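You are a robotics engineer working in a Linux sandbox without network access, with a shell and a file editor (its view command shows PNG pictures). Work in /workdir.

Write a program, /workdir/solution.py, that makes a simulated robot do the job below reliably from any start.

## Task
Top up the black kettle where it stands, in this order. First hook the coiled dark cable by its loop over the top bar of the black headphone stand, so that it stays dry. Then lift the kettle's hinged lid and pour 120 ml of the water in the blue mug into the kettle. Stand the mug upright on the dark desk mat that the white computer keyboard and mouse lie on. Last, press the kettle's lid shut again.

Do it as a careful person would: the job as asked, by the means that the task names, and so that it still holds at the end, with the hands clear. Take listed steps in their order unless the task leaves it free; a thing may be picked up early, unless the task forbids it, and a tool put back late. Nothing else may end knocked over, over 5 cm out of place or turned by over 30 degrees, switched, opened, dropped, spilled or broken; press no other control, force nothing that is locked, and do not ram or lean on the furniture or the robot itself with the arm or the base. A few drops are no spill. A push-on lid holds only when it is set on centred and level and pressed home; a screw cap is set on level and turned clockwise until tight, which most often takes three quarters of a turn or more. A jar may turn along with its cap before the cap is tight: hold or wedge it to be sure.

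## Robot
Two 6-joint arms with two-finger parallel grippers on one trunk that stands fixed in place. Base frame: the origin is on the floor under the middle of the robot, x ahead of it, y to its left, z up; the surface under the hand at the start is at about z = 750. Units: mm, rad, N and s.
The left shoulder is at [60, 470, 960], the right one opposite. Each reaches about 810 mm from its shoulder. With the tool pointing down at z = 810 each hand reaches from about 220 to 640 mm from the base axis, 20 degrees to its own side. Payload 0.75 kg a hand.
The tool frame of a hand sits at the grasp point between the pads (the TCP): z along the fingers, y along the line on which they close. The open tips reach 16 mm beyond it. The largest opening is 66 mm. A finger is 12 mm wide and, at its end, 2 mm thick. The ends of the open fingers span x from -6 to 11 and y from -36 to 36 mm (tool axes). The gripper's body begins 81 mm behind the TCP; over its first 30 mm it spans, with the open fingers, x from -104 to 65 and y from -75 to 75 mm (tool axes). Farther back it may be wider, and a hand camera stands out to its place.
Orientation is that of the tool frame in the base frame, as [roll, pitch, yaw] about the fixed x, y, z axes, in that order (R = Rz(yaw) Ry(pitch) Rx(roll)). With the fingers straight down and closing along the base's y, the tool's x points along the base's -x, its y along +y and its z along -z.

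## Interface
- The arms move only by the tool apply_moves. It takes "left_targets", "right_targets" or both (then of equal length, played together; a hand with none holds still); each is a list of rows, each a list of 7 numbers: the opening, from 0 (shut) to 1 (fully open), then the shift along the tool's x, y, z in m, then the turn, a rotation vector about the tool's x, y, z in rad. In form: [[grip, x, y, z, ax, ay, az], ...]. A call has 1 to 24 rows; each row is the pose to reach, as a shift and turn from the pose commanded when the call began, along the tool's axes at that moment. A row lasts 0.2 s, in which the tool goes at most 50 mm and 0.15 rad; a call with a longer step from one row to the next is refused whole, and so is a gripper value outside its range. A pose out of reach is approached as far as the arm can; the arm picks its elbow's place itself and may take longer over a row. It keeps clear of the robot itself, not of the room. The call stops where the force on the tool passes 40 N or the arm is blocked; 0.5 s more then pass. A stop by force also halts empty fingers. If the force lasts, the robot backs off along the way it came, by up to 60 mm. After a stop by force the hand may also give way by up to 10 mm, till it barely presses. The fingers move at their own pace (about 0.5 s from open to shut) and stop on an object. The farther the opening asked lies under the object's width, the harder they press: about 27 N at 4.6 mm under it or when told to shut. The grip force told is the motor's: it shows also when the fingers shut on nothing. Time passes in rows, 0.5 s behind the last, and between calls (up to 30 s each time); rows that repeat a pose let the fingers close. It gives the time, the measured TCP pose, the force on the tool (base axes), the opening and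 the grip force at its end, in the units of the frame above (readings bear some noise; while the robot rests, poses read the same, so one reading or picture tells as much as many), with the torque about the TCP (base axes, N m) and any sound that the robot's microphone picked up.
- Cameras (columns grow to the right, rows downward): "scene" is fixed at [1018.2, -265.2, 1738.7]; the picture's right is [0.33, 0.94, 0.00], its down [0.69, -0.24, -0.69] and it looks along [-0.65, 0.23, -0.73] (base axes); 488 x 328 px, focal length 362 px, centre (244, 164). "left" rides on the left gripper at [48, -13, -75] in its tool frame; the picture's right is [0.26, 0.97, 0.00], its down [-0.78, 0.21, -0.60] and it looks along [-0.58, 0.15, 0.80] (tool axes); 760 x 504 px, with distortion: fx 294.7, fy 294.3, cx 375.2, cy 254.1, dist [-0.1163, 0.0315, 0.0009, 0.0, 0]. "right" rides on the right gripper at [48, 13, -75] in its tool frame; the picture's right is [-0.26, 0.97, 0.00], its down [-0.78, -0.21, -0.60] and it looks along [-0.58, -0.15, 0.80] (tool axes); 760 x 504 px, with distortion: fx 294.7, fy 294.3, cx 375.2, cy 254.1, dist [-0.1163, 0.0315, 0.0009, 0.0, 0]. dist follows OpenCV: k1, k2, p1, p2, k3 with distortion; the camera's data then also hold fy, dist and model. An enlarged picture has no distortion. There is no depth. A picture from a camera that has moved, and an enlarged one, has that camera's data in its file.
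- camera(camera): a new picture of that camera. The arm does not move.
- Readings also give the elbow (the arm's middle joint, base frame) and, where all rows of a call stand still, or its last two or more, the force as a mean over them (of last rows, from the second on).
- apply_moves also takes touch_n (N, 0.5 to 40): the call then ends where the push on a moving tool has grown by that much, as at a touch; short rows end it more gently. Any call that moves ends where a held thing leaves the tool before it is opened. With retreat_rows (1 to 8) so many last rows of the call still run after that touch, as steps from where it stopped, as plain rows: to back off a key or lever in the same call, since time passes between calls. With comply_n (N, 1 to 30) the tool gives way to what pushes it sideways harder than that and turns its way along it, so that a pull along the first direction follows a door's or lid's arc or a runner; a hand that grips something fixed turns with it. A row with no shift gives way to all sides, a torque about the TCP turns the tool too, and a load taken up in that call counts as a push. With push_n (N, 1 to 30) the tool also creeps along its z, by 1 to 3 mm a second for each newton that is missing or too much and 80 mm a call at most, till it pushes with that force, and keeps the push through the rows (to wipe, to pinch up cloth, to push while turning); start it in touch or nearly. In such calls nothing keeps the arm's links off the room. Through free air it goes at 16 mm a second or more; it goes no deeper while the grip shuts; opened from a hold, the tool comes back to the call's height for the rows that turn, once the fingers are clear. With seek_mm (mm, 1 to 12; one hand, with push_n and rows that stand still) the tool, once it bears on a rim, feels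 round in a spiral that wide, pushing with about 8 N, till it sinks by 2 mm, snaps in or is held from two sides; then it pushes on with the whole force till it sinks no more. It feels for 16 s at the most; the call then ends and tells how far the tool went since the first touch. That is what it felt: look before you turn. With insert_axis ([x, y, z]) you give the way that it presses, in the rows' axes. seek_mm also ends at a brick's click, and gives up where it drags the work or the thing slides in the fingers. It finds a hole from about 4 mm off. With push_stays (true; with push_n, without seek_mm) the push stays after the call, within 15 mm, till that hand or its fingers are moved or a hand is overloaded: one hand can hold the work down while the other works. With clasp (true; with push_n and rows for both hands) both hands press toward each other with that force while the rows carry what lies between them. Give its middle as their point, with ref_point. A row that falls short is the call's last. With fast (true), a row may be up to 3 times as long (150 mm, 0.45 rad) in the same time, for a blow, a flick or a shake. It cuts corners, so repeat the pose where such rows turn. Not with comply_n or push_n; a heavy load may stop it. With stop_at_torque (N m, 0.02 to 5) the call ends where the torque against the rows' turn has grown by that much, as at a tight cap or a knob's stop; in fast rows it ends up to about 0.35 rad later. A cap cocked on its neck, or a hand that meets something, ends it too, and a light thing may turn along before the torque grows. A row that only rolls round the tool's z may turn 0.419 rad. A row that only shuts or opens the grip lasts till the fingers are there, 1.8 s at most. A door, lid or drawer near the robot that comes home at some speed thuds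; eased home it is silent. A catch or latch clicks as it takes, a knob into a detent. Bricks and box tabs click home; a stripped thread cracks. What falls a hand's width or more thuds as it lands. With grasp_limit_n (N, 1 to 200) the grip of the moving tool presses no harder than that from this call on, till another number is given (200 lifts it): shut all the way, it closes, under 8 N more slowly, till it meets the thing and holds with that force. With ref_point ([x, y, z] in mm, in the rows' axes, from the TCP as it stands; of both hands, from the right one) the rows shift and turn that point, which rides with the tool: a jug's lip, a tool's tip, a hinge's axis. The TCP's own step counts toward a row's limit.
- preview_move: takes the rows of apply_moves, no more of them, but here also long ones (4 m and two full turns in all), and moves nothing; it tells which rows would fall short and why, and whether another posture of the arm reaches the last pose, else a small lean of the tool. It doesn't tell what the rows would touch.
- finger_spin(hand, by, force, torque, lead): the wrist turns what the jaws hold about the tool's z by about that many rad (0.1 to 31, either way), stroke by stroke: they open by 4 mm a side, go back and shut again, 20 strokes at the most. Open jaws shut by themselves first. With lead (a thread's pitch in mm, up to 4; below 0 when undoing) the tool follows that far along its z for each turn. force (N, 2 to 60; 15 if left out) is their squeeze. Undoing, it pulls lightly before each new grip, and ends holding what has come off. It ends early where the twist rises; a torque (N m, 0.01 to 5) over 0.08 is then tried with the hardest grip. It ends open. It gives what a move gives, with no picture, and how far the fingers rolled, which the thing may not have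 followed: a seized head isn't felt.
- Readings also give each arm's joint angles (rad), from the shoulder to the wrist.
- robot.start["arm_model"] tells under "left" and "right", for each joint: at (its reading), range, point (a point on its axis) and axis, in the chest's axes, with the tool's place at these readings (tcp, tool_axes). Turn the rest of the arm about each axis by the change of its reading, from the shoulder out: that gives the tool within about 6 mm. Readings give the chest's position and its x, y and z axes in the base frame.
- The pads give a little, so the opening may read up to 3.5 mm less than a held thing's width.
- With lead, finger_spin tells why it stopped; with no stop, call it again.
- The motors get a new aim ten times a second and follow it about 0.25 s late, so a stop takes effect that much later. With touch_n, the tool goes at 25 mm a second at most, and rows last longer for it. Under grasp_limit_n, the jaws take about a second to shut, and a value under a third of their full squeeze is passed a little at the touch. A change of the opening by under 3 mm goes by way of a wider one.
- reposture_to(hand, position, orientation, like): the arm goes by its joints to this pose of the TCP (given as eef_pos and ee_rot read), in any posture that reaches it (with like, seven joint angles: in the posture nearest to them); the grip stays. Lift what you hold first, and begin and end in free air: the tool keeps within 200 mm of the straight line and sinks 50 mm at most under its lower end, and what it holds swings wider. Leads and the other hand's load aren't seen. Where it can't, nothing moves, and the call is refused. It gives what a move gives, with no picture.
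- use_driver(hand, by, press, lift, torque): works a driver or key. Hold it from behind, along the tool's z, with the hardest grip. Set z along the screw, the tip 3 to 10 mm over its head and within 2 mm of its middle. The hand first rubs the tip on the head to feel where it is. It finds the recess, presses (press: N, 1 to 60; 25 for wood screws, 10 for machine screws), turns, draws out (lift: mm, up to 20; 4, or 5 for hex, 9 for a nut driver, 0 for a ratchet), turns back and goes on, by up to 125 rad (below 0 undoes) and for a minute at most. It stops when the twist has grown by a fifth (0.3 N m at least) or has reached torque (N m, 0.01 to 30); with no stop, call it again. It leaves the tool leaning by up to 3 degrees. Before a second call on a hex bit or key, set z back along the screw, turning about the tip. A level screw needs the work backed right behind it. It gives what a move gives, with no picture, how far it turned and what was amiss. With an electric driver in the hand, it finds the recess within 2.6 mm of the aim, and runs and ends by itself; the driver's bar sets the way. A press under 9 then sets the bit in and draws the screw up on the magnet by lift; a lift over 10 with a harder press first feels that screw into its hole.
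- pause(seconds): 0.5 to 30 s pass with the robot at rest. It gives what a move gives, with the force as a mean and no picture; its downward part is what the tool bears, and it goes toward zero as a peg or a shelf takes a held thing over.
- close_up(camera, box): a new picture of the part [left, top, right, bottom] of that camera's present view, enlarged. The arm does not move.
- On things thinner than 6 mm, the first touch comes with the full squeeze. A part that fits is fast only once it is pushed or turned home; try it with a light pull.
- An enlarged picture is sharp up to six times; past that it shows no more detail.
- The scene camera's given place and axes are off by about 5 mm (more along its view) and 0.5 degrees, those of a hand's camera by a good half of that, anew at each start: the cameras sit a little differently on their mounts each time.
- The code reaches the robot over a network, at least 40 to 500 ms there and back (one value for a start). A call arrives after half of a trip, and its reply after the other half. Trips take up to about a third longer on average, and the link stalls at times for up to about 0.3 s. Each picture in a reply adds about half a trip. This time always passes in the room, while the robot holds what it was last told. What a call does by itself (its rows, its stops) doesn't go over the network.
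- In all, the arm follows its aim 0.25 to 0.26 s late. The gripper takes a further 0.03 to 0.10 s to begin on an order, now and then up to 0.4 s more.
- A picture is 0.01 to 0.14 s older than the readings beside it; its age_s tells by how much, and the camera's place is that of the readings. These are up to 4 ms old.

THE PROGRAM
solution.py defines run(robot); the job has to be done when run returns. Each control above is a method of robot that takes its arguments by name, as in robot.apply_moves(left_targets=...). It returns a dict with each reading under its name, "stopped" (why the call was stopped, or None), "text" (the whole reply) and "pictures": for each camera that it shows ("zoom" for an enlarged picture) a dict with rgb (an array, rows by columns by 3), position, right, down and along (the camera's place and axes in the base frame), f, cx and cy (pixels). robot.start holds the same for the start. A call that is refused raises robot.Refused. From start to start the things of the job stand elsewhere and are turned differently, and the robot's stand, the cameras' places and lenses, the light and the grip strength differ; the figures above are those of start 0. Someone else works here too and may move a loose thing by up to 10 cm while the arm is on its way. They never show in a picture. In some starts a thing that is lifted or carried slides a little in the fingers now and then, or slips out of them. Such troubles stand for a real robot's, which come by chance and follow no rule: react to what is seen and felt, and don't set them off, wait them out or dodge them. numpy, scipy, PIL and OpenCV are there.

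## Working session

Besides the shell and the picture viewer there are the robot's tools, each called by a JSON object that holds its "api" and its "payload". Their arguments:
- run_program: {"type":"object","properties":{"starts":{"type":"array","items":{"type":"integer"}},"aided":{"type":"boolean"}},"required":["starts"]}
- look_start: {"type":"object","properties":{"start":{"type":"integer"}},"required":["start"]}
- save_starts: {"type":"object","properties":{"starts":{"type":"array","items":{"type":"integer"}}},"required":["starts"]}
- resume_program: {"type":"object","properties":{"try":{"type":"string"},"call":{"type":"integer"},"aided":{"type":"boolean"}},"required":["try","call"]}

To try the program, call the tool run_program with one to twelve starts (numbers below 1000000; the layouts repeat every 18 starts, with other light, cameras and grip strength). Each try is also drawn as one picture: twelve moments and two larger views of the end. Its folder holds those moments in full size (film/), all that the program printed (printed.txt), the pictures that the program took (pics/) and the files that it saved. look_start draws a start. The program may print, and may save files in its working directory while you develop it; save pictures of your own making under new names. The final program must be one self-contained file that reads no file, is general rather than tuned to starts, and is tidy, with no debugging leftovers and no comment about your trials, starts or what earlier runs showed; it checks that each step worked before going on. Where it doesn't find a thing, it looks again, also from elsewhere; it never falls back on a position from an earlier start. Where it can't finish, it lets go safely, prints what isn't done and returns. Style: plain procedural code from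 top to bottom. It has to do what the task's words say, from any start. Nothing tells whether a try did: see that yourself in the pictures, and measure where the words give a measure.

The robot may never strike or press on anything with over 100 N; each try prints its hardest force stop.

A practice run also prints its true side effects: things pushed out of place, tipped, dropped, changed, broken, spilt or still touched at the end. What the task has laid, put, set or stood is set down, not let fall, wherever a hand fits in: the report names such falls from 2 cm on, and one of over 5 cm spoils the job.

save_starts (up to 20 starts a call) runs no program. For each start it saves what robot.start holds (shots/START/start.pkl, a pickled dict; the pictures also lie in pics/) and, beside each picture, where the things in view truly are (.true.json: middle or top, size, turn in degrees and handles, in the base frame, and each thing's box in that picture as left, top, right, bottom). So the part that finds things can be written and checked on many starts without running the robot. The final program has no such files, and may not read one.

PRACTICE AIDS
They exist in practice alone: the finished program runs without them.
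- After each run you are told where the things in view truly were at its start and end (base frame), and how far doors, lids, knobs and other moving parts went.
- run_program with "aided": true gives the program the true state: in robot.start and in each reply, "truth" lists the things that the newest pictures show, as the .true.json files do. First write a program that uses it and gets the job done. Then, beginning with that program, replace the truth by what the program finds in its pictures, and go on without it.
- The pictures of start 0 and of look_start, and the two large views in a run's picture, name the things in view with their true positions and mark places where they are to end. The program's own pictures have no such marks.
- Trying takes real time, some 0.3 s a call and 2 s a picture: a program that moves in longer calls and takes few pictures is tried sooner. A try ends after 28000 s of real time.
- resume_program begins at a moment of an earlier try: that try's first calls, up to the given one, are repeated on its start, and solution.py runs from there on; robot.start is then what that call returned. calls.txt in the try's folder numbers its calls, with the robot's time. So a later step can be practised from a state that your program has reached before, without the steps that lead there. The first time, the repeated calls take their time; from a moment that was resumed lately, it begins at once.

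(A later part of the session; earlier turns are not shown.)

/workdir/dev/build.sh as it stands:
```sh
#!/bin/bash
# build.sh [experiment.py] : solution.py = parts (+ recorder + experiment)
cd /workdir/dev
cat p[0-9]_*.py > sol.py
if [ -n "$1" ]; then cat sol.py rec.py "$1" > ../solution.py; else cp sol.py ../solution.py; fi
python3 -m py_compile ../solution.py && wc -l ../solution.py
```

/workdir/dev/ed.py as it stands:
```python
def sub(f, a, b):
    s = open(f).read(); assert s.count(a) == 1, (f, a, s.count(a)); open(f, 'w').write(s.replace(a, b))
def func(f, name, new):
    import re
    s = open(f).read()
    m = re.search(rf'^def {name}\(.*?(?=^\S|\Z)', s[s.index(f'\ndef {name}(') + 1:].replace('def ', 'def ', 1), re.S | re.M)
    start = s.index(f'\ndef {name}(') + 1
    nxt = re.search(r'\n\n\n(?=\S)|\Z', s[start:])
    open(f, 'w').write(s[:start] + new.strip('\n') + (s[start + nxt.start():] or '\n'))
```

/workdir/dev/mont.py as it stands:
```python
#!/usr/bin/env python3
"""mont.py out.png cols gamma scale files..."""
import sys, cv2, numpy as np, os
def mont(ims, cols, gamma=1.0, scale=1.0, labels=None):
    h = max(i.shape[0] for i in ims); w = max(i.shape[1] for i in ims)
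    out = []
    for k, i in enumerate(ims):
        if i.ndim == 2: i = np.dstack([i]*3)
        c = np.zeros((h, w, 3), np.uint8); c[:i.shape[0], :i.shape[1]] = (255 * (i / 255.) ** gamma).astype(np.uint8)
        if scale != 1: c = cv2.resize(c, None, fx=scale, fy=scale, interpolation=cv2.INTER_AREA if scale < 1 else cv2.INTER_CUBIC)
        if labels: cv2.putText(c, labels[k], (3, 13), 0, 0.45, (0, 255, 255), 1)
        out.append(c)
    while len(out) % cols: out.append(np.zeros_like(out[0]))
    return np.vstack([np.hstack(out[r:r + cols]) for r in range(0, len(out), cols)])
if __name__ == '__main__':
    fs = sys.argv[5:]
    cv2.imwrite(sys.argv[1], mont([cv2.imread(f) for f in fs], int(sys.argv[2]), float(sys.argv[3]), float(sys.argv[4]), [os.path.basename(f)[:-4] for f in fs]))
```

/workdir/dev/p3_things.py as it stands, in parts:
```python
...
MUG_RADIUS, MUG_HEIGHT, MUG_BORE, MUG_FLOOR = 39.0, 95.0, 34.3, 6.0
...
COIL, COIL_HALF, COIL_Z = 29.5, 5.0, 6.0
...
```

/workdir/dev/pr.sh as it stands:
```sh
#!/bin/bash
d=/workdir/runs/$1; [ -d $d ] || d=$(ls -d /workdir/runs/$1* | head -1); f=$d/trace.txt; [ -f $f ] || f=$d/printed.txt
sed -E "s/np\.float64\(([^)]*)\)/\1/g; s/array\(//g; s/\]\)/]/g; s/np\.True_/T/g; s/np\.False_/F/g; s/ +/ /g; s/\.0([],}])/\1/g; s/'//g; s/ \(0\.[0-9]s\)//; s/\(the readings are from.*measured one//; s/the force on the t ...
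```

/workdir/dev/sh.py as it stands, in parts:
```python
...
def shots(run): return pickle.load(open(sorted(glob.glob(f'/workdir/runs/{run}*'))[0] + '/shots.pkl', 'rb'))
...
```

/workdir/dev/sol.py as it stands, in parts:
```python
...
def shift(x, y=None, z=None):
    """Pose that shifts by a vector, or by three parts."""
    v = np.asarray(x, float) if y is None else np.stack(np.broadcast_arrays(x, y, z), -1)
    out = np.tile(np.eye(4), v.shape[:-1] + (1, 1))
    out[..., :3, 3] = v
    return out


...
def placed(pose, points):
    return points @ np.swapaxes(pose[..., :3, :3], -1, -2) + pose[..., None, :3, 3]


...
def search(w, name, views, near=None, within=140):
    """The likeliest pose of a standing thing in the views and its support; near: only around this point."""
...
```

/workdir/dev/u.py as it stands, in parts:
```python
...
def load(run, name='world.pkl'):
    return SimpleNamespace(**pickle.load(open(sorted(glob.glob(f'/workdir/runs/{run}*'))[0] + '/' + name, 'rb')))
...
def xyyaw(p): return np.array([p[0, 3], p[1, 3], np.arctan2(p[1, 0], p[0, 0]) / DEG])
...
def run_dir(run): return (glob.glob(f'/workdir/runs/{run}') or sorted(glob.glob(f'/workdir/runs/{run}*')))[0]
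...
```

```bash
cd /workdir/dev; cat p3_things.py
```

```text
# ---------------------------------------------------------------- shapes of the things
# Each has its origin on the desk under its axis. Its x points to the kettle's or the mug's handle, to the
# tip of the stand's bar or to the cable's plugs.

def spaced(corners, step):
    """Points along a polyline and its directions there."""
    corners = np.array(corners, float)
    length = np.r_[0, np.cumsum(np.linalg.norm(np.diff(corners, axis=0), axis=1))]
    marks = (np.arange(int(length[-1] / step) + 1) + 0.5) * length[-1] / (int(length[-1] / step) + 1)
    ahead, behind = (np.column_stack([np.interp(marks + d, length, c) for c in corners.T]) for d in (0.3, -0.3))
    return (ahead + behind) / 2, unit(ahead - behind)


def arc(radius, z, first=0, last=360):
    return radius * heading(np.linspace(first, last, 61) * DEG) + z * Z


def make_shape(edges=(), rods=(), cones=(), circles=(), guards=(), step=6.0):
    """edges: polylines; rods: (polyline, radius); cones: (x, lower z, its radius, upper z, its radius);
    circles: (radius, z) to search by; guards: rods that only serve for keeping clear."""
    lines = [spaced(edge, step) for edge in edges] + [np.zeros((2, 0, 3))]
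    tubes = [np.column_stack([*spaced(line, step)]) for line, _ in rods]
    tubes = [np.column_stack([t, np.tile([radius, 0], (len(t), 1))]) for t, (_, radius) in zip(tubes, rods)]
    for x, z0, r0, z1, r1 in cones:
        if z1 - z0 > 25:
            at, way = spaced([(x, 0, z0), (x, 0, z1)], step)
            slope = np.full(len(at), (r1 - r0) / (z1 - z0))
            tubes.append(np.column_stack([at, way, r0 + slope * (at[:, 2] - z0), slope]))
    points, tubes = np.vstack([p for p, _ in lines]), np.vstack(tubes + [np.zeros((0, 8))])
    extent = np.vstack([points, tubes[:, :3]])
    middle = (extent.min(0) + extent.max(0)) / 2
    return SimpleNamespace(
        points=points, ways=np.vstack([d for _, d in lines]), cones=cones, circles=circles, tubes=tubes,
        middle=middle, size=np.linalg.norm(extent - middle, axis=1).max() + 25,
        rods=[(*np.array(ends, float), radius) for line, radius in (*rods, *guards) for ends in zip(line, line[1:])])


MUG_RADIUS, MUG_HEIGHT, MUG_BORE, MUG_FLOOR = 39.0, 95.0, 34.3, 6.0
EAR = [(41, 76), (50, 80), (60, 76), (68, 66), (71, 54), (68, 40), (60, 27), (50, 20), (41, 16)]
HANDLE = spaced([(50, 0, 82), (62, 0, 78), (70, 0, 67), (73, 0, 54), (70, 0, 39), (61, 0, 26), (50, 0, 18)], 4)[0]
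MUG = make_shape(
    edges=[arc(MUG_RADIUS - 1.2, MUG_HEIGHT - 0.4), arc(MUG_RADIUS - 1, 1)],
    cones=[(0, 0, MUG_RADIUS, MUG_HEIGHT - 1, MUG_RADIUS)],
    rods=[([(x, y, z) for x, z in EAR], 4) for y in (-3, 3)],
    circles=[(MUG_RADIUS - 1.2, MUG_HEIGHT)], step=4.0)

RIM, RIM_RADIUS, HINGE, KNOB, LID_OPEN = 196.0, 59.0, np.array([62.0, 0, 199]), np.array([-13.0, 0, 221]), 82 * DEG
SPOUT = [(-30, 51, RIM), (-46, 35, RIM), (-60, 19, RIM), (-72, 8, RIM), (-77, 0, RIM)]
BOW = [(66, 174), (100, 173), (117, 166), (126, 150), (129, 70), (122, 52), (105, 43), (78, 42)]
KETTLE = make_shape(
    edges=[arc(RIM_RADIUS, RIM, -120, 120), SPOUT, SPOUT * np.array([1, -1, 1]), arc(77, 4)],
    cones=[(0, 0, 78, RIM - 2, RIM_RADIUS), (-45, 170, 20, RIM - 2, 30)],
    rods=[([(x, 0, z) for x, z in BOW], 11.5), ([(40, -69, 22), (55, -95, 22)], 8)],
    circles=[(RIM_RADIUS, RIM), (77, 4)])
LID = make_shape(
    edges=[arc(57.5, 200, -133, 133), [(-39, -41, 200), (-39, 41, 200)], arc(11, KNOB[2]) + KNOB[0] * X],
    cones=[(7, 188, 44, 204, 48), (KNOB[0], 205, 5, 225, 11)], step=4.0,
    guards=[([*arc(53, 198, -133, 133)[::10], (-36, -39, 198)], 7)])
LID_KNOB = make_shape(edges=[arc(11, KNOB[2]) + KNOB[0] * X], cones=LID.cones[1:], step=2.0)

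BAR, BAR_RADIUS, POST, BEND, TIP = 262.0, 8.0, -36.0, 52.0, np.array([66.0, 0, 272])
STAND = make_shape(
    edges=[arc(65, 8)], cones=[(0, 0, 65, 8, 65)], circles=[(65, 8)], step=5.0,
    rods=[([(POST, 0, 12), (POST, 0, BAR - 8)], 6.5), ([(POST + 4, 0, BAR), (BEND, 0, BAR), TIP], BAR_RADIUS)])

COIL, COIL_HALF, COIL_Z = 29.5, 5.0, 6.0
CABLE = make_shape(
    edges=[*([(53, y, 6), (85, y, 5)] for y in (17.5, 6.5, -8.5, -15.5)),
           [(86, 7, 5), (86, 17, 5)], [(86, -9, 5), (86, -15, 5)]],
    rods=[([tuple(p) for p in arc(COIL, COIL_Z)[::3]], COIL_HALF), ([(36, 15, 4), (42, 12, 4), (52, 12, 4)], 1.3),
          ([(35, -15, 4), (42, -12, 4), (52, -12, 4)], 1.3)],
    circles=[(COIL - COIL_HALF, COIL_Z), (COIL + COIL_HALF, COIL_Z)], step=3.0)
LOOP = make_shape(rods=[(arc(COIL - 1, 0)[::3], COIL_HALF - 1)], step=3.0)
SHAPES = {"kettle": KETTLE, "mug": MUG, "stand": STAND, "cable": CABLE, "lid": LID}


def lid_pose(kettle, angle):
    return kettle @ shift(HINGE) @ turn(Y, angle) @ shift(-HINGE)


def distance_to(shape, points):
    """Signed distance of points, in a shape's own axes, from its solids."""
    nearest = np.full(points.shape[:-1], 1e4)
    for x, z0, r0, z1, r1 in shape.cones:
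        z = points[..., 2]
        side = np.hypot(points[..., 0] - x, points[..., 1]) - np.interp(z, (z0, z1), (r0, r1))
        end = np.maximum(z0 - z, z - z1)
        nearest = np.minimum(nearest, np.where((side > 0) & (end > 0), np.hypot(side, end), np.maximum(side, end)))
    for a, b, radius in shape.rods:
        along = np.clip((points - a) @ (b - a) / ((b - a) @ (b - a)), 0, 1)
        nearest = np.minimum(nearest, np.linalg.norm(points - a - along[..., None] * (b - a), axis=-1) - radius)
    return nearest


def behind_cones(shape, points, eye):
    """Whether a shape's thick parts hide points from an eye, all in its own axes."""
    steps = np.array([3, 6, 10, 15, 22, 30, 45, 60, 80, 100, 125, 150, 180, 220, 260, 300, 350.0])
    steps = np.minimum(steps, np.linalg.norm(eye - points, axis=1)[:, None])
    along = points[:, None] + steps[..., None] * unit(eye - points)[:, None]
    return (distance_to(SimpleNamespace(cones=shape.cones, rods=()), along) < -1.0).any(1)


# A finger as two convex solids: faces (a, b, c, d) with a x + b y + c z + d < 0 inside; y counts outward from its pad.
FINGER_SOLIDS = np.array([
    [[0, -1, -0.075, 1.2], [0, 1, 0.39, -8.2], [0, 0, 1, -16], [-1, 0, 0.33, -10.3], [1, 0.38, 0.33, -13],
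     [0, 0, -1, -49]],
    [[0, -1, -0.075, 1.2], [0, 1, 0, -26], [0, 0, 1, 45], [-1, 0, 0, -30], [1, 0, 0, -24], [0, 0, -1, -72]]])


def behind_balls(balls, points, eye):
    """Whether balls hide points from an eye."""
    sight, toward = unit(eye - points)[..., None, :], balls[..., None, :, :3] - points[..., None, :]
    along = (toward * sight).sum(-1)
    return (((toward ** 2).sum(-1) - along ** 2 < balls[..., None, :, 3] ** 2)
            & (along > 0) & (along < np.linalg.norm(eye - points, axis=-1)[..., None])).any(-1)


def behind_robot(view, points):
    hidden = behind_balls(view.screen, points, view.pose[:3, 3])
    return hidden if view.camera == "scene" else hidden | behind_fingers(view, points)


def behind_fingers(view, points):
    hidden = np.zeros(len(points), bool)
    local = placed(inverse(view.tool), np.vstack([view.pose[:3, 3], points]))
    for side, faces in product((-1, 1), FINGER_SOLIDS):
        outside = (local * [1, side, 1] - view.width / 2 * Y) @ faces[:, :3].T + faces[:, 3] - 2.0
        slope = outside[1:] - outside[0]
        cross = -outside[0] / np.where(np.abs(slope) < 1e-9, 1e-9, slope)
        hidden |= np.where(slope < 0, cross, 0).max(1) < np.where(slope >= 0, cross, 1).min(1).clip(max=1)
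    return hidden


def outline(shape, eye):
    """Points and directions of the edges that a shape shows to an eye, in its own axes."""
    at, way, radius, slope = shape.tubes[:, :3], shape.tubes[:, 3:6], shape.tubes[:, 6], shape.tubes[:, 7]
    height = ((eye - at) * way).sum(1)
    toward = eye - at - height[:, None] * way
    cosine = (radius + slope * height) / np.maximum(np.linalg.norm(toward, axis=1), 1e-6)
    keep = (np.abs(cosine) < 0.95) & (np.abs(height) < 8 * np.linalg.norm(toward, axis=1))
    points, ways = [shape.points], [shape.ways]
    for side in (-1, 1):
        sine = side * np.sqrt(1 - np.minimum(cosine ** 2, 1))
        out = cosine[:, None] * unit(toward) + sine[:, None] * np.cross(way, unit(toward))
        points.append((at + radius[:, None] * out)[keep])
        ways.append((way + slope[:, None] * out)[keep])
    points, ways = np.vstack(points), np.vstack(ways)
    shown = ~behind_cones(shape, points, eye)
    return points[shown], ways[shown]


def in_sight(view, points, blockers=()):
    """Pixels of base points, and whether neither the robot nor the (shape, pose) blockers hide them."""
    pixels, seen = project(view, points)
    seen &= ~behind_robot(view, points)
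    for shape, pose in blockers:
        seen &= ~behind_cones(shape, placed(inverse(pose), points), eye_in(pose, view))
    return pixels, seen


def eye_in(pose, view):
    return (inverse(pose) @ view.pose)[:3, 3]


def visible_outline(view, shape, pose, blockers=()):
    """The outline's points in view: in the shape's axes, as pixels, and the edge's normal there."""
    points, ways = outline(shape, eye_in(pose, view))
    pixels, seen = in_sight(view, placed(pose, points), blockers)
    along = unit(project(view, placed(pose, points + 0.5 * ways))[0] - pixels)
    return points[seen], pixels[seen], along[seen][:, ::-1] * [-1, 1]


# ---------------------------------------------------------------- finding the things

def tensor(rgb, sigma):
    """Strength and doubled direction of the colour edges of a picture."""
    shade = blur(np.log(rgb.astype(np.float32) + 8), sigma)
    gx, gy = (cv2.Sobel(shade, cv2.CV_32F, *order, scale=1 / 8) for order in ((1, 0), (0, 1)))
    return np.dstack([(gx * gx + gy * gy).mean(-1), (gx * gx - gy * gy).mean(-1), (2 * gx * gy).mean(-1)])


def edges_of(view):
    if "edges" not in view.cache:
        view.cache["edges"] = tensor(view.rgb, 0.9)
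    return view.cache["edges"]


def lined_up(edges, normals):
    """From -1 to 1: how well clear edges have these normals."""
    nx, ny = normals[..., 0], normals[..., 1]
    return (edges[..., 1] * (nx * nx - ny * ny) + edges[..., 2] * 2 * nx * ny) / (edges[..., 0] + 0.014 ** 2)


def support(views, parts, blockers=(), slack=1.0):
    """Share of the outlines of (shape, pose) parts that the views show as edges, give or take `slack` mm."""
    total, count = 0.0, 0
    for view, (shape, pose) in product(views, parts):
        points, pixels, normals = visible_outline(view, shape, pose, blockers)
        if len(points):
            size = slack * view.f / np.linalg.norm(placed(pose, points) - view.pose[:3, 3], axis=1)
            across = pixels[:, None] + (size[:, None] * np.linspace(-1, 1, 5))[..., None] * normals[:, None]
            total += (np.maximum(lined_up(sample(edges_of(view), across), normals[:, None]), 0) ** 3).max(1).sum()
            count += len(points)
    return total / (count + 30)


def edge_matches(view, shape, pose, reach, blockers):
    """Outline points with the likeliest edge within `reach` mm: points, edge pixels, normals, mm for a pixel."""
    points, pixels, normals = visible_outline(view, shape, pose, blockers)
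    if not len(points):
        return points, pixels, normals, np.zeros(0)
    size = np.linalg.norm(placed(pose, points) - view.pose[:3, 3], axis=1) / view.f
    steps = np.linspace(-1, 1, 2 * int(np.clip(reach / np.median(size), 4, 40)) + 1)
    offsets = np.maximum(reach / size, 2.5)[:, None] * steps
    edges = sample(edges_of(view), pixels[:, None] + offsets[..., None] * normals[:, None])
    strength = np.sqrt(edges[..., 0])
    worth = np.maximum(lined_up(edges, normals[:, None]), 0) ** 3 * strength ** 0.4 * np.exp(-steps ** 2)
    worth[:, 1:-1] *= (strength[:, 1:-1] >= strength[:, :-2]) & (strength[:, 1:-1] >= strength[:, 2:])
    rows, best = np.arange(len(points)), worth[:, 1:-1].argmax(1) + 1
    fine = peak_offset(strength[rows, best - 1], strength[rows, best], strength[rows, best + 1]).clip(-1, 1)
    found = pixels + (offsets[rows, best] + fine * (offsets[:, 1] - offsets[:, 0]))[:, None] * normals
    keep = worth[rows, best] > 0.015
    return points[keep], found[keep], normals[keep], size[keep]


# The mug's rounded lip and foot: the ring's radius and height, the rounding's radius and the angle where blue ends.
MUG_LIP, MUG_FOOT, MUG_TAPER = (36.75, 92.7, 2.3, 60 * DEG), (32.5, 5.5, 5.5, 86 * DEG), 0.012


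def mug_edges(eye):
    """The mug's outline for an eye, in its own axes.
    Gives points, directions, ways across, and whether blue lies behind them and white ahead."""
    out, edges = heading(np.arange(0, 360, 3) * DEG), []
    for up, (ring, height, rounding, glaze) in ((1, MUG_LIP), (-1, MUG_FOOT)):
        toward = wrap(np.arctan2(up * (eye[2] - height), out @ eye - ring) - glaze)
        span = np.arccos(np.minimum(rounding / np.hypot(eye[2] - height, out @ eye - ring), 1))
        angle = glaze + np.clip(0, toward - span, toward + span)
        shown = (angle > 0) & ((angle <= glaze) | (up > 0 and eye[2] > MUG_HEIGHT + 0.1 * np.linalg.norm(eye)))
        normal, side = np.cos(angle)[:, None] * out + up * np.sin(angle)[:, None] * Z, np.sign(glaze - angle)
        across = up * np.cross(normal, np.cross(Z, out)) * (side == 0)[:, None] + side[:, None] * normal
        points = ring * out + height * Z + rounding * normal
        edges.append(np.column_stack([points, np.cross(Z, out), across, side >= 0, side <= 0])[shown])
    away = np.hypot(*eye[:2])
    if away > 1.2 * MUG_RADIUS:
        for side in heading(np.arctan2(eye[1], eye[0]) + np.array([-1, 1]) * np.arccos(MUG_RADIUS / away)):
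            edges.append([(*(MUG_RADIUS - MUG_TAPER * (MUG_LIP[1] - z)) * side[:2], z, *Z, *side, 1, 0)
                          for z in range(8, 90, 2)])
    return np.split(np.vstack(edges), [3, 6, 9, 10], axis=1)


def blue_and_white(view):
    if "colours" not in view.cache:
        colour = blur(view.rgb, 0.8)
        light = blur(colour.mean(-1), 12)[..., None] + 12
        view.cache["colours"] = np.dstack([colour[..., 2] - colour[..., 0], 0.5 * colour[..., 0]]) / light
    return view.cache["colours"]


def mug_matches(view, shape, pose, reach, blockers):
    """Like edge_matches, for the borders of the mug's blue outside and of its white rim."""
    points, ways, outward, blue, white = mug_edges(eye_in(pose, view))
    pixels, seen = in_sight(view, placed(pose, points))
    along, beyond = (project(view, placed(pose, points + 0.5 * way))[0] - pixels for way in (ways, outward))
    normals = unit(along)[:, ::-1] * [-1, 1]
    normals *= np.sign((normals * beyond).sum(1, keepdims=True))
    size = np.linalg.norm(placed(pose, points) - view.pose[:3, 3], axis=1) / view.f
    steps = np.linspace(-1, 1, 121)
    across = pixels[:, None] + (np.maximum(reach / size, 5)[:, None] * steps)[..., None] * normals[:, None]
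    behind, ahead = (sample(blue_and_white(view), across + d * normals[:, None]) for d in (-1.5, 1.5))
    fall = (blue * (behind - ahead)[..., 0] * (behind[..., 0] > 0.03)
            + white * (ahead - behind)[..., 1] * (ahead[..., 0] < 0.15))
    rows, best = np.arange(len(points)), (fall * np.exp(-0.7 * steps ** 2)).argmax(1)
    keep = seen & (fall[rows, best] > 0.12)
    return points[keep], across[rows, best][keep], normals[keep], size[keep]


def misfits(view, pose, points, pixels, normals, size):
    """How many mm matched points lie off their edges."""
    return ((project(view, placed(pose, points))[0] - pixels) * normals).sum(1) * size


def fit_outline(views, parts_at, spread, reaches, blockers=(), matcher=edge_matches):
    """The unknowns x for which the (shape, pose) parts of parts_at(x) lie on the views' edges."""
    x = np.zeros(len(spread))
    for reach in reaches:
        found = [(view, k, matcher(view, shape, pose, reach, blockers))
                 for view, (k, (shape, pose)) in product(views, enumerate(parts_at(x)))]

        def errors(x):
            parts = parts_at(x)
            return np.concatenate([misfits(view, parts[k][1], *matches) / 2 for view, k, matches in found])
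        x = least_squares(errors, x, spread, reach / 8, 3)
    return x


def parts_of(w, name, pose):
    parts = [(SHAPES[name], pose)]
    return parts + [(LID, lid_pose(pose, w.lid))] if name == "kettle" else parts


def blockers_for(w, name):
    return [(SHAPES[other], pose) for other, pose in w.things.items() if other != name and other in ("kettle", "mug")]


def fit_standing(w, name, views, pose, reaches, spread=(20, 20, 0.01, 0.4)):
    """Fits the place and the turn of a thing that stands upright."""
    def moved(x):
        return shift(x[:3]) @ pose @ turn(Z, x[3])
    return moved(fit_outline(views, lambda x: parts_of(w, name, moved(x)), spread, reaches, blockers_for(w, name)))


def fit_mug(view, mug, reaches, tilts, axis=X):
    """Fits the mug's place and tilt to a view; also gives the shares of its rim and of its whole outline that show.
    tilts: about how far it may tilt around a base axis, and across that."""
    def moved(x):
        tilt = x[0] * around + x[1] * np.cross(Z, around)
        return mug @ shift(0, 0, 85) @ twist(np.r_[tilt, x[2:]]) @ shift(0, 0, -85)
    around = unit(axis @ mug[:3, :3] * [1, 1, 0])
    pose = moved(fit_outline([view], lambda x: [(MUG, moved(x))], [*tilts, 10, 10, 10], reaches, matcher=mug_matches))
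    matches = mug_matches(view, MUG, pose, 1.5, ())
    close = matches[0][np.abs(misfits(view, pose, *matches)) < 0.7]
    return pose, np.sum(close[:, 2] > MUG_LIP[1]) / 120, len(close) / 260


def by_handle(views, mug, blockers=()):
    """The mug, turned to where its handle shows blue beside it, or else just so far that the handle is hidden."""
    angles = np.arange(-180, 180, 3) * DEG
    points = placed(turn(Z, angles), HANDLE).reshape(-1, 3)
    total, count = 0, 8
    for view in views:
        pixels, seen = in_sight(view, placed(mug, points), blockers)
        sight = points[:, None] + np.arange(-120, 121, 6.0)[:, None] * unit(eye_in(mug, view) - points)[:, None]
        seen &= distance_to(SimpleNamespace(cones=MUG.cones, rods=()), sight).min(1) > 2
        colour = np.log(sample(view.rgb, pixels) + 6.0)
        total = total + (np.clip(4 * (colour[:, 2] - colour[:, 0]) + 0.2, -1, 1) * seen).reshape(len(angles), -1).sum(1)
        count = count + seen.reshape(len(angles), -1).sum(1)
    worth = ndimage.gaussian_filter1d(total / count, 1.5, mode="wrap") + 0.2 / (1 + (angles / 0.6) ** 2)
    return mug @ turn(Z, angles[worth.argmax()])


def circle_votes(views, circles, area):
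    """For each point of an area of the desk, how clearly the views show level circles around it."""
    votes = 0
    for radius, z in circles:
        span = np.arange(-int(radius / CELL) - 4, int(radius / CELL) + 5) * CELL
        dy, dx = np.meshgrid(span, span, indexing="ij")
        band = np.exp(-0.5 * ((np.hypot(dx, dy) - radius) / 2.0) ** 2) / (dx ** 2 + dy ** 2 + 1)
        field, cover = 0, 0
        for view in views:
            pixels, seen = project(view, area + z * Z)
            if seen.any():
                edges = tensor(sample(view.rgb, pixels), 0.7)
                seen = ndimage.minimum_filter(seen, 5)
                field = field + edges[..., 1:] * (seen / (edges[..., 0] + 0.02 ** 2))[..., None]
                cover = cover + seen
        if np.any(cover):
            total = (band * (dx ** 2 + dy ** 2)).sum()
            rings = (cv2.filter2D(field[..., 0], -1, band * (dx ** 2 - dy ** 2) / total)
                     + cv2.filter2D(field[..., 1], -1, band * 2 * dx * dy / total))
            votes = votes + rings / np.sqrt(blur(cover, radius / CELL / 2) + 1)
    return votes + np.zeros(area.shape[:2])


def likely_turns(w, name, views, spot):
    """The few poses of a thing at a spot that agree best with the views."""
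    if name == "mug":
        return [by_handle(views, fit_standing(w, name, views, shift(spot), (7, 4)), blockers_for(w, name))]
    turns = shift(spot) @ turn(Z, np.arange(0, 360, 8) * DEG)
    worth = np.array([support(views, parts_of(w, name, pose), blockers_for(w, name), 4) for pose in turns])
    tops = np.flatnonzero(worth == ndimage.maximum_filter(worth, 5, mode="wrap"))
    return turns[tops[np.argsort(-worth[tops])][:2]]


def search(w, name, views, near=None, within=140):
    """The likeliest pose of a standing thing in the views and its support; near: only around this point."""
    area = PLAN[60:320, 100:-100]
    if near is not None:
        i, j = cell_of(near)
        cells = int((within + 90) / CELL)
        area = PLAN[max(i - cells, 0):i + cells, max(j - cells, 0):j + cells]
    votes = circle_votes(views, SHAPES[name].circles, area)
    peaks = (votes == ndimage.maximum_filter(votes, 9)) & (votes > 0)
    if near is not None:
        peaks &= np.linalg.norm((area - near)[..., :2], axis=-1) < within
    spots = area[peaks][np.argsort(-votes[peaks])]
    if name == "mug":
        blue = [max(len(mug_matches(view, MUG, shift(spot), 5, ())[0]) for view in views) for spot in spots[:12]]
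        spots = spots[np.argsort(np.negative(blue), kind="stable")]
    blockers, best = blockers_for(w, name), (None, 0.0)
    for spot in spots[:3]:
        seeing = [view for view in views if project(view, spot + np.outer([0, 100, 200], Z))[1].any()]
        seeing = sorted(seeing, key=lambda view: np.linalg.norm(view.pose[:3, 3] - spot) / view.f)[:8]
        for pose in likely_turns(w, name, seeing, spot) if seeing else ():
            pose = fit_standing(w, name, seeing, pose, (7, 4, 2.5))
            best = max(best, (pose, support(seeing, parts_of(w, name, pose), blockers, 1.5)), key=lambda b: b[1])
        if best[1] > 0.6:
            break
    return best


def find_mat(w):
    """The mat's near edge, a long, thin, dark line with the white keyboard behind it, and a map of the room on it."""
    maps, ridge, cover = [], 0, 0
    for view in w.views:
        if view.camera != "scene":
            image, seen = from_above([view])
            seen &= ~behind_fingers(view, PLAN.reshape(-1, 3)).reshape(seen.shape)
            maps.append(np.ma.array(image.mean(-1), mask=~seen)[::2, ::2])
            shade = np.log(image.mean(-1) + 3)
            before, behind = np.roll(shade, 2, 0), np.roll(shade, -2, 0)
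            even = ndimage.minimum_filter(seen, 7) & (np.abs(before - behind) < 0.2) & (before < np.log(170))
            ridge, cover = ridge + even * np.clip(np.minimum(before, behind) - shade, 0, 0.15), cover + even
    ridge = blur(ridge / (cover + 1), 0.6)
    yaw, depth = np.meshgrid(np.arange(-15, 15, 0.2) * DEG, np.arange(380, 720, 1.0))
    along = np.arange(-500, 700, 4.0)
    best = np.argmax([ridge[cell_of(d * X + along[:, None] * heading(row + np.pi / 2)[:, None])].mean(-1)
                      for row, d in zip(yaw, depth[:, 0])])
    inward, edge = heading(yaw.flat[best]), depth.flat[best] * X + DESK * Z
    line = ndimage.median_filter(ridge[cell_of(edge + along[:, None] * np.cross(Z, inward))], 21)
    shown = along[line > max(0.5 * np.percentile(line, 75), 0.012)]
    shade = np.ma.median(np.ma.stack(maps), 0).filled(255).repeat(2, 0).repeat(2, 1)
    inside = (PLAN - edge) @ inward
    dark = np.median(shade[(np.abs(inside) < 100) & (np.abs(PLAN[..., 1]) < 500)])
    white = (blur(shade, 1.5) > 2 * dark) & (inside > 0)
    if len(shown) < 100 or white[(inside < MAT_DEPTH) & (PLAN[..., 1] > shown.min())].sum() < 2000:
        return None
    return SimpleNamespace(edge=edge, inward=inward, ends=(shown.min(), shown.max()),
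                           clutter=CELL * ndimage.distance_transform_edt(~white & (inside < MAT_DEPTH)))


def water_level(view, mug):
    """Height of the line below which the water takes red from the mug's inner wall; None unless it stands out."""
    heights = np.arange(12, 80, 0.25)
    wall = MUG_BORE * heading(np.arange(0, 360, 2) * DEG) + heights[:, None, None] * Z
    eye = eye_in(mug, view)
    mouth = wall + (MUG_HEIGHT - wall[..., 2:]) / (eye[2] - wall[..., 2:]) * (eye - wall)
    facing = (unit(wall - eye) * unit(wall * [1, 1, 0])).sum(-1)
    pixels, seen = in_sight(view, placed(mug, wall.reshape(-1, 3)))
    shown = seen.reshape(facing.shape) & (np.hypot(mouth[..., 0], mouth[..., 1]) < MUG_BORE - 2) & (facing > 0.3)
    tint = (sample(np.log(blur(view.rgb, 0.8) + 5), pixels) @ [-1, 1, 0]).reshape(facing.shape)
    both, levels = shown[:-6] & shown[6:], heights[3:-3]
    change = (np.clip(tint[:-6] - tint[6:], -0.06, 0.06) * both).sum(1) / (both.sum(1) + 10)
    level = levels[change.argmax()]
    return level if change.max() > max(0.02, 1.4 * change[np.abs(levels - level) > 4].max()) else None
```

```bash
cd /workdir/dev; ./pr.sh 042_start150 | grep -E "gauge|STOP|SOUND|sweep|take_mug|set_mug" | cut -c1-200; cat > t111.py <<'EOF'
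from u import *
for d in sorted(glob.glob('/workdir/runs/039*') + glob.glob('/workdir/runs/04[02]*')):
    if not os.path.exists(d + '/log.pkl'): continue
    L = pickle.load(open(d + '/log.pkl', 'rb'))
    h = 'right'; held = False; pts = []; prev = None
    for i, (name, kw, r, pics) in enumerate(L):
        wd = r.get(h + '_width')
        if wd is None: continue
        T = shift(r[h + '_eef_pos']); T[:3, :3] = Rotation.from_euler('xyz', r[h + '_ee_rot']).as_matrix()
        rows = kw.get(h + '_targets')
        if held and rows:
            if rows[-1][0] > 0 or wd < 2.5: break
            pts += list(placed(prev, np.array(rows)[:, 1:4] * 1000))
        if not held and rows and rows[-1][0] == 0 and 2.5 < wd < 18: held = True; pts.append(T[:3, 3])
        prev = T
    pts = np.array(pts); way = np.r_[0, np.cumsum(np.linalg.norm(np.diff(pts, axis=0), axis=1))]
    print(os.path.basename(d), 'first', pts[0].round(), 'last', pts[-1].round(), 'min x', pts[:, 0].min().round(), 'way', way[-1].round(), 'x at', np.interp([100, 150, 200, 250, 300], way, pts[:, 0]).round(), 'z', np.interp([100, 150, 200, 250, 300], way, pts[:, 2]).round())
EOF
python3 t111.py
```

```text
 [95] gauge -> 179.2
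CHECKPOINT take_mug call 110
 [123] sweep_to_keep 179.2 119.2 0.7330382858376184 -> 64.2
 [130] sweep_to_keep 125.2 59.2 0.7330382858376184 -> 76.7
CHECKPOINT set_mug call 144
 [149] gauge -> 69.3
CHECKPOINT take_mug call 164
 [180] sweep_to_keep 69.3 56.7 0.7330382858376184 -> 79.6
CHECKPOINT set_mug call 193
 [198] gauge -> 60.0 (1.0s)
 SOUND call 210 heard: click
039_start100 first [ 282. -212.  773.] last [ 398. -331.  957.] min x 239.0 way 647.0 x at [279. 279. 283. 290. 262.] z [848. 872. 896. 919. 897.]
039_start101 first [ 271. -416.  768.] last [ 381. -435.  986.] min x 268.0 way 540.0 x at [268. 280. 286. 310. 327.] z [849. 896. 945. 951. 954.]
039_start102 first [ 262. -295.  768.] last [ 402. -439.  964.] min x 261.0 way 832.0 x at [261. 278. 306. 339. 371.] z [831. 827. 839. 872. 908.]
039_start91 first [ 297. -246.  765.] last [ 399. -441.  969.] min x 295.0 way 482.0 x at [295. 320. 338. 355. 375.] z [831. 863. 896. 931. 973.]
039_start92 first [ 350. -399.  764.] last [ 439. -439.  989.] min x 219.0 way 686.0 x at [350. 317. 290. 246. 235.] z [836. 844. 854. 861. 870.]
039_start93 first [ 351. -185.  769.] last [ 434. -343.  987.] min x 351.0 way 929.0 x at [354. 379. 409. 425. 437.] z [842. 834. 857. 903. 950.]
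039_start94 first [ 277. -141.  775.] last [ 276. -387.  971.] min x 240.0 way 523.0 x at [278. 283. 276. 249. 241.] z [850. 881. 910. 937. 972.]
039_start95 first [ 316. -196.  768.] last [ 429. -271.  991.] min x 297.0 way 571.0 x at [315. 316. 315. 307. 311.] z [838. 872. 916. 960. 989.]
039_start96 first [ 307. -202.  768.] last [ 408. -223.  970.] min x 304.0 way 506.0 x at [306. 314. 330. 332. 331.] z [836. 815. 857. 881. 917.]
039_start97 first [ 312. -220.  772.] last [ 460. -228.  999.] min x 241.0 way 750.0 x at [313. 276. 241. 254. 258.] z [844. 820. 815. 853. 851.]
039_start98 first [ 310. -197.  766.] last [ 347. -411.  977.] min x 310.0 way 817.0 x at [313. 347. 377. 403. 423.] z [834. 867. 904. 943. 983.]
039_start99 first [ 261. -176.  766.] last [ 368. -218.  994.] min x 261.0 way 675.0 x at [262. 273. 284. 289. 289.] z [ 837.  877.  925.  973. 1021.]
040_start103 first [ 322. -234.  765.] last [ 442. -313.  990.] min x 281.0 way 648.0 x at [320. 318. 309. 289. 285.] z [839. 877. 919. 949. 937.]
040_start104 first [ 247. -181.  764.] last [ 389. -316.  966.] min x 239.0 way 697.0 x at [246. 241. 267. 304. 332.] z [831. 823. 837. 868. 905.]
040_start105 first [292. -65. 770.] last [ 391. -289.  952.] min x 292.0 way 1196.0 x at [296. 309. 318. 321. 317.] z [ 847.  877.  926.  976. 1026.]
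040_start106 first [ 262. -145.  767.] last [ 415. -284.  983.] min x 242.0 way 881.0 x at [265. 258. 253. 249. 246.] z [ 842.  877.  927.  977. 1026.]
040_start107 first [ 329. -224.  771.] last [ 400. -374.  980.] min x 168.0 way 852.0 x at [324. 354. 351. 316. 283.] z [839. 874. 910. 940. 972.]
040_start108 first [ 379. -268.  769.] last [ 411. -438.  997.] min x 227.0 way 1095.0 x at [383. 390. 397. 399. 396.] z [ 847.  880.  928.  977. 1027.]
040_start125 first [ 337. -328.  768.] last [ 388. -363.  992.] min x 336.0 way 691.0 x at [337. 352. 379. 399. 416.] z [834. 855. 892. 933. 978.]
040_start126 first [ 379. -268.  769.] last [ 401. -432.  985.] min x 250.0 way 975.0 x at [381. 389. 395. 396. 393.] z [ 845.  882.  930.  980. 1029.]
040_start143 first [ 331. -224.  772.] last [ 397. -377.  981.] min x 166.0 way 850.0 x at [330. 359. 356. 320. 285.] z [840. 873. 909. 940. 970.]
040_start144 first [ 380. -267.  769.] last [ 384. -417.  979.] min x 303.0 way 1309.0 x at [386. 389. 393. 393. 389.] z [ 848.  878.  926.  976. 1025.]
042_start104 first [ 247. -179.  764.] last [ 391. -317.  966.] min x 239.0 way 685.0 x at [248. 241. 265. 301. 329.] z [835. 824. 837. 867. 905.]
042_start107 first [ 329. -224.  771.] last [ 286. -208.  877.] min x 286.0 way 164.0 x at [324. 296. 286. 286. 286.] z [839. 867. 877. 877. 877.]
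042_start145 first [ 284. -294.  768.] last [ 392. -449.  969.] min x 284.0 way 554.0 x at [286. 318. 349. 371. 393.] z [840. 874. 913. 945. 989.]
042_start146 first [ 351. -403.  766.] last [ 438. -442.  981.] min x 283.0 way 641.0 x at [355. 361. 357. 346. 326.] z [ 842.  892.  941.  990. 1035.]
042_start147 first [ 352. -183.  770.] last [ 432. -340.  987.] min x 352.0 way 947.0 x at [354. 379. 410. 425. 438.] z [846. 837. 857. 902. 949.]
042_start148 first [ 276. -144.  775.] last [ 272. -396.  980.] min x 231.0 way 507.0 x at [275. 283. 284. 251. 237.] z [848. 880. 912. 930. 957.]
042_start149 first [ 319. -198.  768.] last [ 428. -270.  987.] min x 297.0 way 576.0 x at [318. 317. 317. 309. 305.] z [839. 869. 911. 954. 989.]
042_start150 first [ 266. -222.  769.] last [ 413. -178.  988.] min x 181.0 way 812.0 x at [263. 255. 256. 261. 271.] z [836. 834. 857. 892. 906.]
042_start151 first [ 317. -152.  771.] last [ 462. -224.  995.] min x 254.0 way 887.0 x at [314. 271. 256. 258. 273.] z [845. 863. 896. 883. 887.]
042_start152 first [ 396. -246.  767.] last [ 345. -411.  981.] min x 345.0 way 830.0 x at [398. 397. 422. 443. 459.] z [837. 852. 892. 930. 969.]
042_start153 first [ 265. -177.  766.] last [ 373. -214.  995.] min x 264.0 way 616.0 x at [265. 278. 289. 294. 294.] z [ 833.  880.  927.  975. 1023.]
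042_start78 first [ 304. -202.  768.] last [ 408. -224.  969.] min x 301.0 way 500.0 x at [302. 311. 326. 329. 327.] z [835. 814. 856. 881. 920.]
```

```bash
cd /workdir/dev; cat > x.py <<'EOF'
from ed import *
sub('p3_things.py', '''< within
    spots = area''', '''< within
    if name == "cable" and "mug" in w.things:
        peaks &= np.linalg.norm((area - w.things["mug"][:3, 3])[..., :2], axis=-1) > MUG_RADIUS + COIL
    spots = area''')
EOF
python3 x.py; ./build.sh; awk 'length > 120' ../solution.py; cat p2_calib.py
```

```text
2057 ../solution.py
# ---------------------------------------------------------------- pictures

def given_pose(picture):
    pose = shift(picture["position"])
    pose[:3, :3] = Rotation.from_matrix(np.column_stack([picture[k] for k in ("right", "down", "along")])).as_matrix()
    return pose


def take(w, camera, box=None):
    """A new view: the picture with its lens and the camera's true pose."""
    reply = w.robot.camera(camera=camera) if box is None else w.robot.close_up(camera=camera, box=box)
    picture = note(w, reply)["pictures"][camera if box is None else "zoom"]
    view = SimpleNamespace(camera=camera, rgb=picture["rgb"], given=given_pose(picture), f=picture["f"], cache={},
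                           fy=picture.get("fy", picture["f"]), cx=picture["cx"] - 0.5, cy=picture["cy"] - 0.5,
                           dist=np.array(picture.get("dist", np.zeros(5))),
                           screen=np.vstack([in_the_way(arm, camera) for arm in w.arms.values()]))
    if camera != "scene":
        view.motors, view.width, view.on_tool = w.arms[camera].motors, w.arms[camera].width, w.on_tool[camera]
    locate_view(w, view)
    return view


def locate_view(w, view):
    if view.camera == "scene":
        view.pose = view.given @ w.scene_error
    else:
        arm = w.arms[view.camera]
        view.tool = true_tool(arm, view.motors, view.given @ inverse(view.on_tool))
        view.pose = view.tool @ view.on_tool @ arm.mount


def project(view, points, pose=None):
    """Pixels of base points, and whether they lie in the picture."""
    pose = view.pose if pose is None else pose
    local = (points - pose[:3, 3]) @ pose[:3, :3]
    depth = np.maximum(local[..., 2], 1.0)
    x, y = local[..., 0] / depth, local[..., 1] / depth
    if view.dist.any():
        k1, k2, p1, p2, k3 = view.dist
        r2 = x * x + y * y
        scale = 1 + r2 * (k1 + r2 * (k2 + r2 * k3))
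        x, y = (x * scale + 2 * p1 * x * y + p2 * (r2 + 2 * x * x), y * scale + p1 * (r2 + 2 * y * y) + 2 * p2 * x * y)
    u, v = view.cx + view.f * x, view.cy + view.fy * y
    height, width = view.rgb.shape[:2]
    return np.stack([u, v], -1), (depth > 1) & (u >= 0) & (v >= 0) & (u <= width - 1) & (v <= height - 1)


def on_level(pose, rays, height):
    """Where a camera's rays meet a level plane."""
    way = rays @ pose[:3, :3].T
    return pose[:3, 3] + way * ((height - pose[2, 3]) / way[:, 2])[:, None]


def sample(image, pixels):
    flat = np.clip(pixels, -9, 9999).astype(np.float32).reshape(-1, 2)
    padded = np.pad(flat, ((0, -len(flat) % 512), (0, 0))).reshape(-1, 512, 2)
    values = cv2.remap(image, padded, None, cv2.INTER_LINEAR, borderMode=cv2.BORDER_REPLICATE)
    return values.reshape((-1,) + image.shape[2:])[:len(flat)].reshape(pixels.shape[:-1] + image.shape[2:])


def blur(image, sigma):
    return cv2.GaussianBlur(np.asarray(image, np.float32), (0, 0), sigma)


def zoom_on(w, camera, centre, radius):
    """An enlarged view of a ball around a base point; None if the camera doesn't see it."""
    whole = SimpleNamespace(**vars(w.whole[camera]))
    if camera != "scene":
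        arm = w.arms[camera]
        whole.pose = tool_now(arm) @ w.on_tool[camera] @ arm.mount
    else:
        locate_view(w, whole)
    pixels, seen = project(whole, centre + radius * np.vstack([np.zeros(3), np.eye(3), -np.eye(3)]))
    if not seen[0]:
        return None
    size = np.array(whole.rgb.shape[1::-1], float)
    half = size / 2 * np.clip(np.abs(pixels - pixels[0]).max() * 2 / size[1], 1 / 6, 1)
    middle = np.clip(pixels[0], half, size - half)
    return take(w, camera, np.r_[middle - half, middle + half].tolist())


# ---------------------------------------------------------------- the desk as a map, and calibration

CELL = 2.0
PLAN = np.stack(np.meshgrid(np.arange(60, 1000, CELL), np.arange(-950, 950, CELL), [DESK], indexing="ij"), -1)[:, :, 0]
MAT_THICKNESS, MAT_DEPTH = 3.0, 320.0


def from_above(views, pose=None):
    """The views laid on the desk's plane, and where they cover it."""
    total, count = 0, 0
    for view in views:
        pixels, seen = project(view, PLAN, pose)
        total = total + sample(view.rgb, pixels) * seen[..., None].astype(np.float32)
        count = count + seen
    return total / np.maximum(count, 1)[..., None], count > 0


def cell_of(points):
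    cells = np.round((points[..., :2] - PLAN[0, 0, :2]) / CELL).astype(int)
    return tuple(np.clip(cells[..., k], 0, PLAN.shape[k] - 1) for k in (0, 1))


def detail(image, known, fine, coarse):
    """The shading of an image's known part between two degrees of blur."""
    shade = np.log(image.mean(-1) + 3) * known
    sharp, smooth = (blur(shade, sigma) / (blur(known, sigma) + 1e-6) for sigma in (fine, coarse))
    return (sharp - smooth) * known


def leather(image, known):
    """The faint pattern of the desk's cover, blanked wherever something else shows."""
    other = (np.abs(detail(image, known, 1, 3)) > 0.06) | (image.mean(-1) > 170) | ~known
    plain = ~ndimage.maximum_filter(other, 7)
    return np.clip(detail(image, plain, 1, 6), -0.1, 0.1).astype(np.float32), plain


def match_patches(pattern, plain, chart, reach, least):
    """Desk points of a view's patches, where the map has them, and how alike they are."""
    half, found = 16, []
    edge = half + reach
    in_view, on_chart = (ndimage.uniform_filter(mask * 1.0, 2 * half) for mask in (plain, chart[1]))
    usable = (in_view > 0.7) & (on_chart > 0.3)
    for i, j in product(range(edge, pattern.shape[0] - edge, 12), range(edge, pattern.shape[1] - edge, 12)):
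        patch = pattern[i - half:i + half + 1, j - half:j + half + 1]
        if not usable[i, j] or patch.std() < 0.006:
            continue
        alike = cv2.matchTemplate(chart[0][i - edge:i + edge + 1, j - edge:j + edge + 1], patch, cv2.TM_CCORR_NORMED)
        _, best, _, (v, u) = cv2.minMaxLoc(alike)
        if best > least and min(u, v) > 0 and max(u, v) < 2 * reach:
            peak = [u + peak_offset(*alike[u - 1:u + 2, v]), v + peak_offset(*alike[u, v - 1:v + 2]), reach]
            found.append(np.r_[PLAN[i, j], PLAN[i, j] + CELL * (np.array(peak) - reach), best])
    found = np.reshape(found, (-1, 7))
    return found[:, :3], found[:, 3:6], found[:, 6]


def peak_offset(before, at, after):
    """Where the parabola through three values has its top."""
    return 0.5 * (before - after) / np.minimum(before - 2 * at + after, -1e-9)


def agreeing(eye, seen, mapped, alike):
    """The largest set of matches that one small turn of the camera explains."""
    a, b = unit(seen - eye), unit(mapped - eye)
    best = np.zeros(len(a), bool)
    for pair in np.random.default_rng(0).integers(len(a), size=(200, 2)):
        if np.linalg.norm(a[pair[0]] - a[pair[1]]) > 0.05:
            spin = Rotation.align_vectors(b[pair], a[pair])[0]
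            fits = np.linalg.norm(spin.apply(a) - b, axis=1) < 0.02
            if spin.magnitude() < 0.2 and alike[fits].sum() > alike[best].sum():
                best = fits
    return best


def register(w, view, stages=((36, 0.5, 8), (8, 0.5, 3), (4, 0.6, 2))):
    """Matches a hand's view to the map: the camera's pose, its rays and their points on the map."""
    pose, x = view.pose, np.zeros(6)
    for reach, least, tolerance in stages:
        seen, mapped, alike = match_patches(*leather(*from_above([view], pose)), w.chart, reach, least)
        keep = agreeing(pose[:3, 3], seen, mapped, alike) if reach > 20 and len(seen) else alike > 0
        if keep.sum() < 10:
            return None
        rays, mapped = placed(inverse(pose), seen[keep]), mapped[keep]

        def errors(x):
            return (on_level(view.pose @ twist(x), rays, DESK) - mapped)[:, :2].ravel()
        for outlier in (20 * tolerance if reach > 20 else tolerance, tolerance / 2):
            x = least_squares(errors, x, [0.1] * 3 + [30] * 3, outlier, 4)
        pose = view.pose @ twist(x)
    good = np.linalg.norm(errors(x).reshape(-1, 2), axis=1) < tolerance
    return (pose, rays[good], mapped[good]) if good.sum() >= 40 and good.mean() > 0.5 else None


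def surface_height(w, points):
    if w.mat is None:
        return np.full(len(points), DESK)
    return DESK + MAT_THICKNESS * ((points - w.mat.edge) @ w.mat.inward > 0)


def calibrate(w):
    """Fits the joints' offsets and the three cameras' mounts to all matches; gives the misfit in mm."""
    joints, mount = np.array([0.5, 0.6, 0.6, 2.5, 2, 3]) * DEG, [0.005, 0.005, 0.005, 2.5, 2.5, 4]
    spread = np.r_[0.008, 0.008, 0.008, 4, 4, 7, joints, mount, joints, mount]
    scene = w.whole["scene"].given
    sets = []
    for view, rays, mapped in w.matches:
        pick = np.linspace(0, len(rays) - 1, min(len(rays), 70)).astype(int)
        sets.append((view, rays[pick], placed(inverse(scene), mapped[pick]), surface_height(w, mapped[pick])))

    def adopt(x):
        w.scene_error = twist(x[:6])
        for arm, part in zip(w.arms.values(), x[6:].reshape(2, 12)):
            arm.offsets, arm.mount = part[:6].copy(), twist(part[6:])

    def errors(x):
        adopt(x)
        out = []
        for view, rays, scene_rays, height in sets:
            locate_view(w, view)
            out.append((on_level(view.pose, rays, height) - on_level(scene @ w.scene_error, scene_rays, height))[:, :2])
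        return np.concatenate(out).ravel() / 4
    x = least_squares(errors, least_squares(errors, np.zeros(30), spread, 100, 2), spread, 0.7, 4)
    misfit = 4 * np.median(np.abs(errors(x)))
    for view in w.views:
        locate_view(w, view)
    return misfit


def aimed(position, target, roll):
    """Tool poses at positions, pointing at targets; at roll 0 the camera is on the robot's side."""
    way = unit(np.asarray(target, float) - position)
    tilt = turn(unit(np.cross(-Z, way)), np.arccos(np.clip(-way[..., 2], -1, 1)))
    return shift(position) @ tilt @ turn(Z, roll) @ turn(Y, np.pi)


def joint_line(a, b):
    return np.linspace(a, b, int(np.abs(b - a).max() / (2 * DEG)) + 2)


def rest_joints(arm):
    """Folded over the robot's own base, out of the scene camera's way."""
    inward = arm.side * 55 * DEG
    spot = arm.shoulder + 200 * heading(inward) + 200 * Z
    return joints_for(arm, aimed(spot, spot - Z, inward))[0]


# The right hand's place, the desk point that it aims at and its roll in degrees; the left is its mirror image.
SURVEY = [((300, -200, 1110), (340, -200), 20), ((420, -200, 1110), (400, 0), 110),
          ((330, -120, 1110), (520, 0), -20), ((440, -340, 1110), (360, -260), -90),
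          ((400, -520, 1110), (400, -350), 80), ((290, -400, 1110), (480, -400), 0)]
SURVEY_MORE = [((420, -250, 1100), (420, -100), 60), ((350, -250, 1100), (300, -50), -40),
               ((450, -380, 1100), (480, -200), 120)]


def scan_desk(w):
    """The scene camera's enlarged views of the part of the desk that the arms reach."""
    size, views = np.array(w.whole["scene"].rgb.shape[1::-1]), []
    pixels, seen = project(w.whole["scene"], PLAN[90:380:10, 125:-125:10])
    for corner in 0.32 * np.array(list(product(range(3), range(3)))):
        low, high = corner * size, (corner + 0.36) * size
        if (seen & (pixels > low).all(-1) & (pixels < high).all(-1)).sum() > 10:
            views.append(take(w, "scene", np.r_[low, high].tolist()))
    return views


def survey(w):
    """Maps the desk with the scene camera, looks it over with both hands and calibrates them."""
    for arm in w.arms.values():
        anchor(w, arm)
        follow(w, arm, joint_line(joints_now(arm), rest_joints(arm)), 45)
    w.whole["scene"] = take(w, "scene")
    w.views = scan_desk(w)
    w.chart = leather(*from_above(w.views))
    for arm in w.arms.values():
        mirror, matched = np.array([1, arm.side, 1]), 0
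        for number, (spot, target, roll) in enumerate(SURVEY + SURVEY_MORE):
            if number >= len(SURVEY) and matched >= 5:
                break
            goal = joints_for(arm, aimed(mirror * spot, mirror * (*target, DESK), arm.side * roll * DEG))[0]
            follow(w, arm, joint_line(joints_now(arm), goal), 45)
            view = w.whole[arm.hand] = take(w, arm.hand)
            w.views.append(view)
            found = register(w, view)
            if found:
                w.matches.append((view, *found[1:]))
                matched += 1
        follow(w, arm, joint_line(joints_now(arm), rest_joints(arm)), 45)
        if matched < 3:
            raise RuntimeError(f"the {arm.hand} hand's pictures can't be matched to the desk")
    if calibrate(w) > 2.5:
        raise RuntimeError("the arms can't be calibrated")


def make_world(robot):
    """All that is known of the robot and the room; it is passed around as w."""
    w = SimpleNamespace(robot=robot, arms={hand: make_arm(robot.start, hand) for hand in HANDS}, scene_error=np.eye(4),
                        whole={}, views=[], matches=[], chart=None, mat=None, things={}, lid=0.0)
    note(w, robot.start)
    w.on_tool = {hand: inverse(arm.read) @ given_pose(robot.start["pictures"][hand]) for hand, arm in w.arms.items()}
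    return w
```

```bash
cd /workdir/dev; cat > t112.py <<'EOF'
from u import *
w = load('042_start107', 'fail.pkl'); S = pickle.load(open(run_dir('042_start107') + '/shots.pkl', 'rb'))
views = [v for v in S if 74 <= v.call <= 78]
p, s = search(w, 'cable', views); print(xyyaw(p), s)
for c in (80, 84, 87, 132, 135):
    views = [v for v in S if c - 1 <= v.call <= c]
    p, s = search(w, 'cable', views, np.array([372, 305, 750.])); print(c, p is not None and xyyaw(p), s)
w = load('042_start107', 'find_things.pkl'); p, s = search(w, 'cable', w.views); print(xyyaw(p), s)
EOF
python3 t112.py
```

```text
[252.835  63.825 -46.061] 0.27022580187768014
80 [301.85  358.069 -45.697] 0.29161876315979757
84 [315.311 364.639 -62.249] 0.17925645519249606
87 [311.27  351.746 -56.253] 0.22048612504812348
132 [379.143 442.126 -78.543] 0.24499840005593887
135 [314.976 364.523 -61.978] 0.1816185186015196
[ 320.286 -261.245  166.07 ] 0.7646780127374709
```

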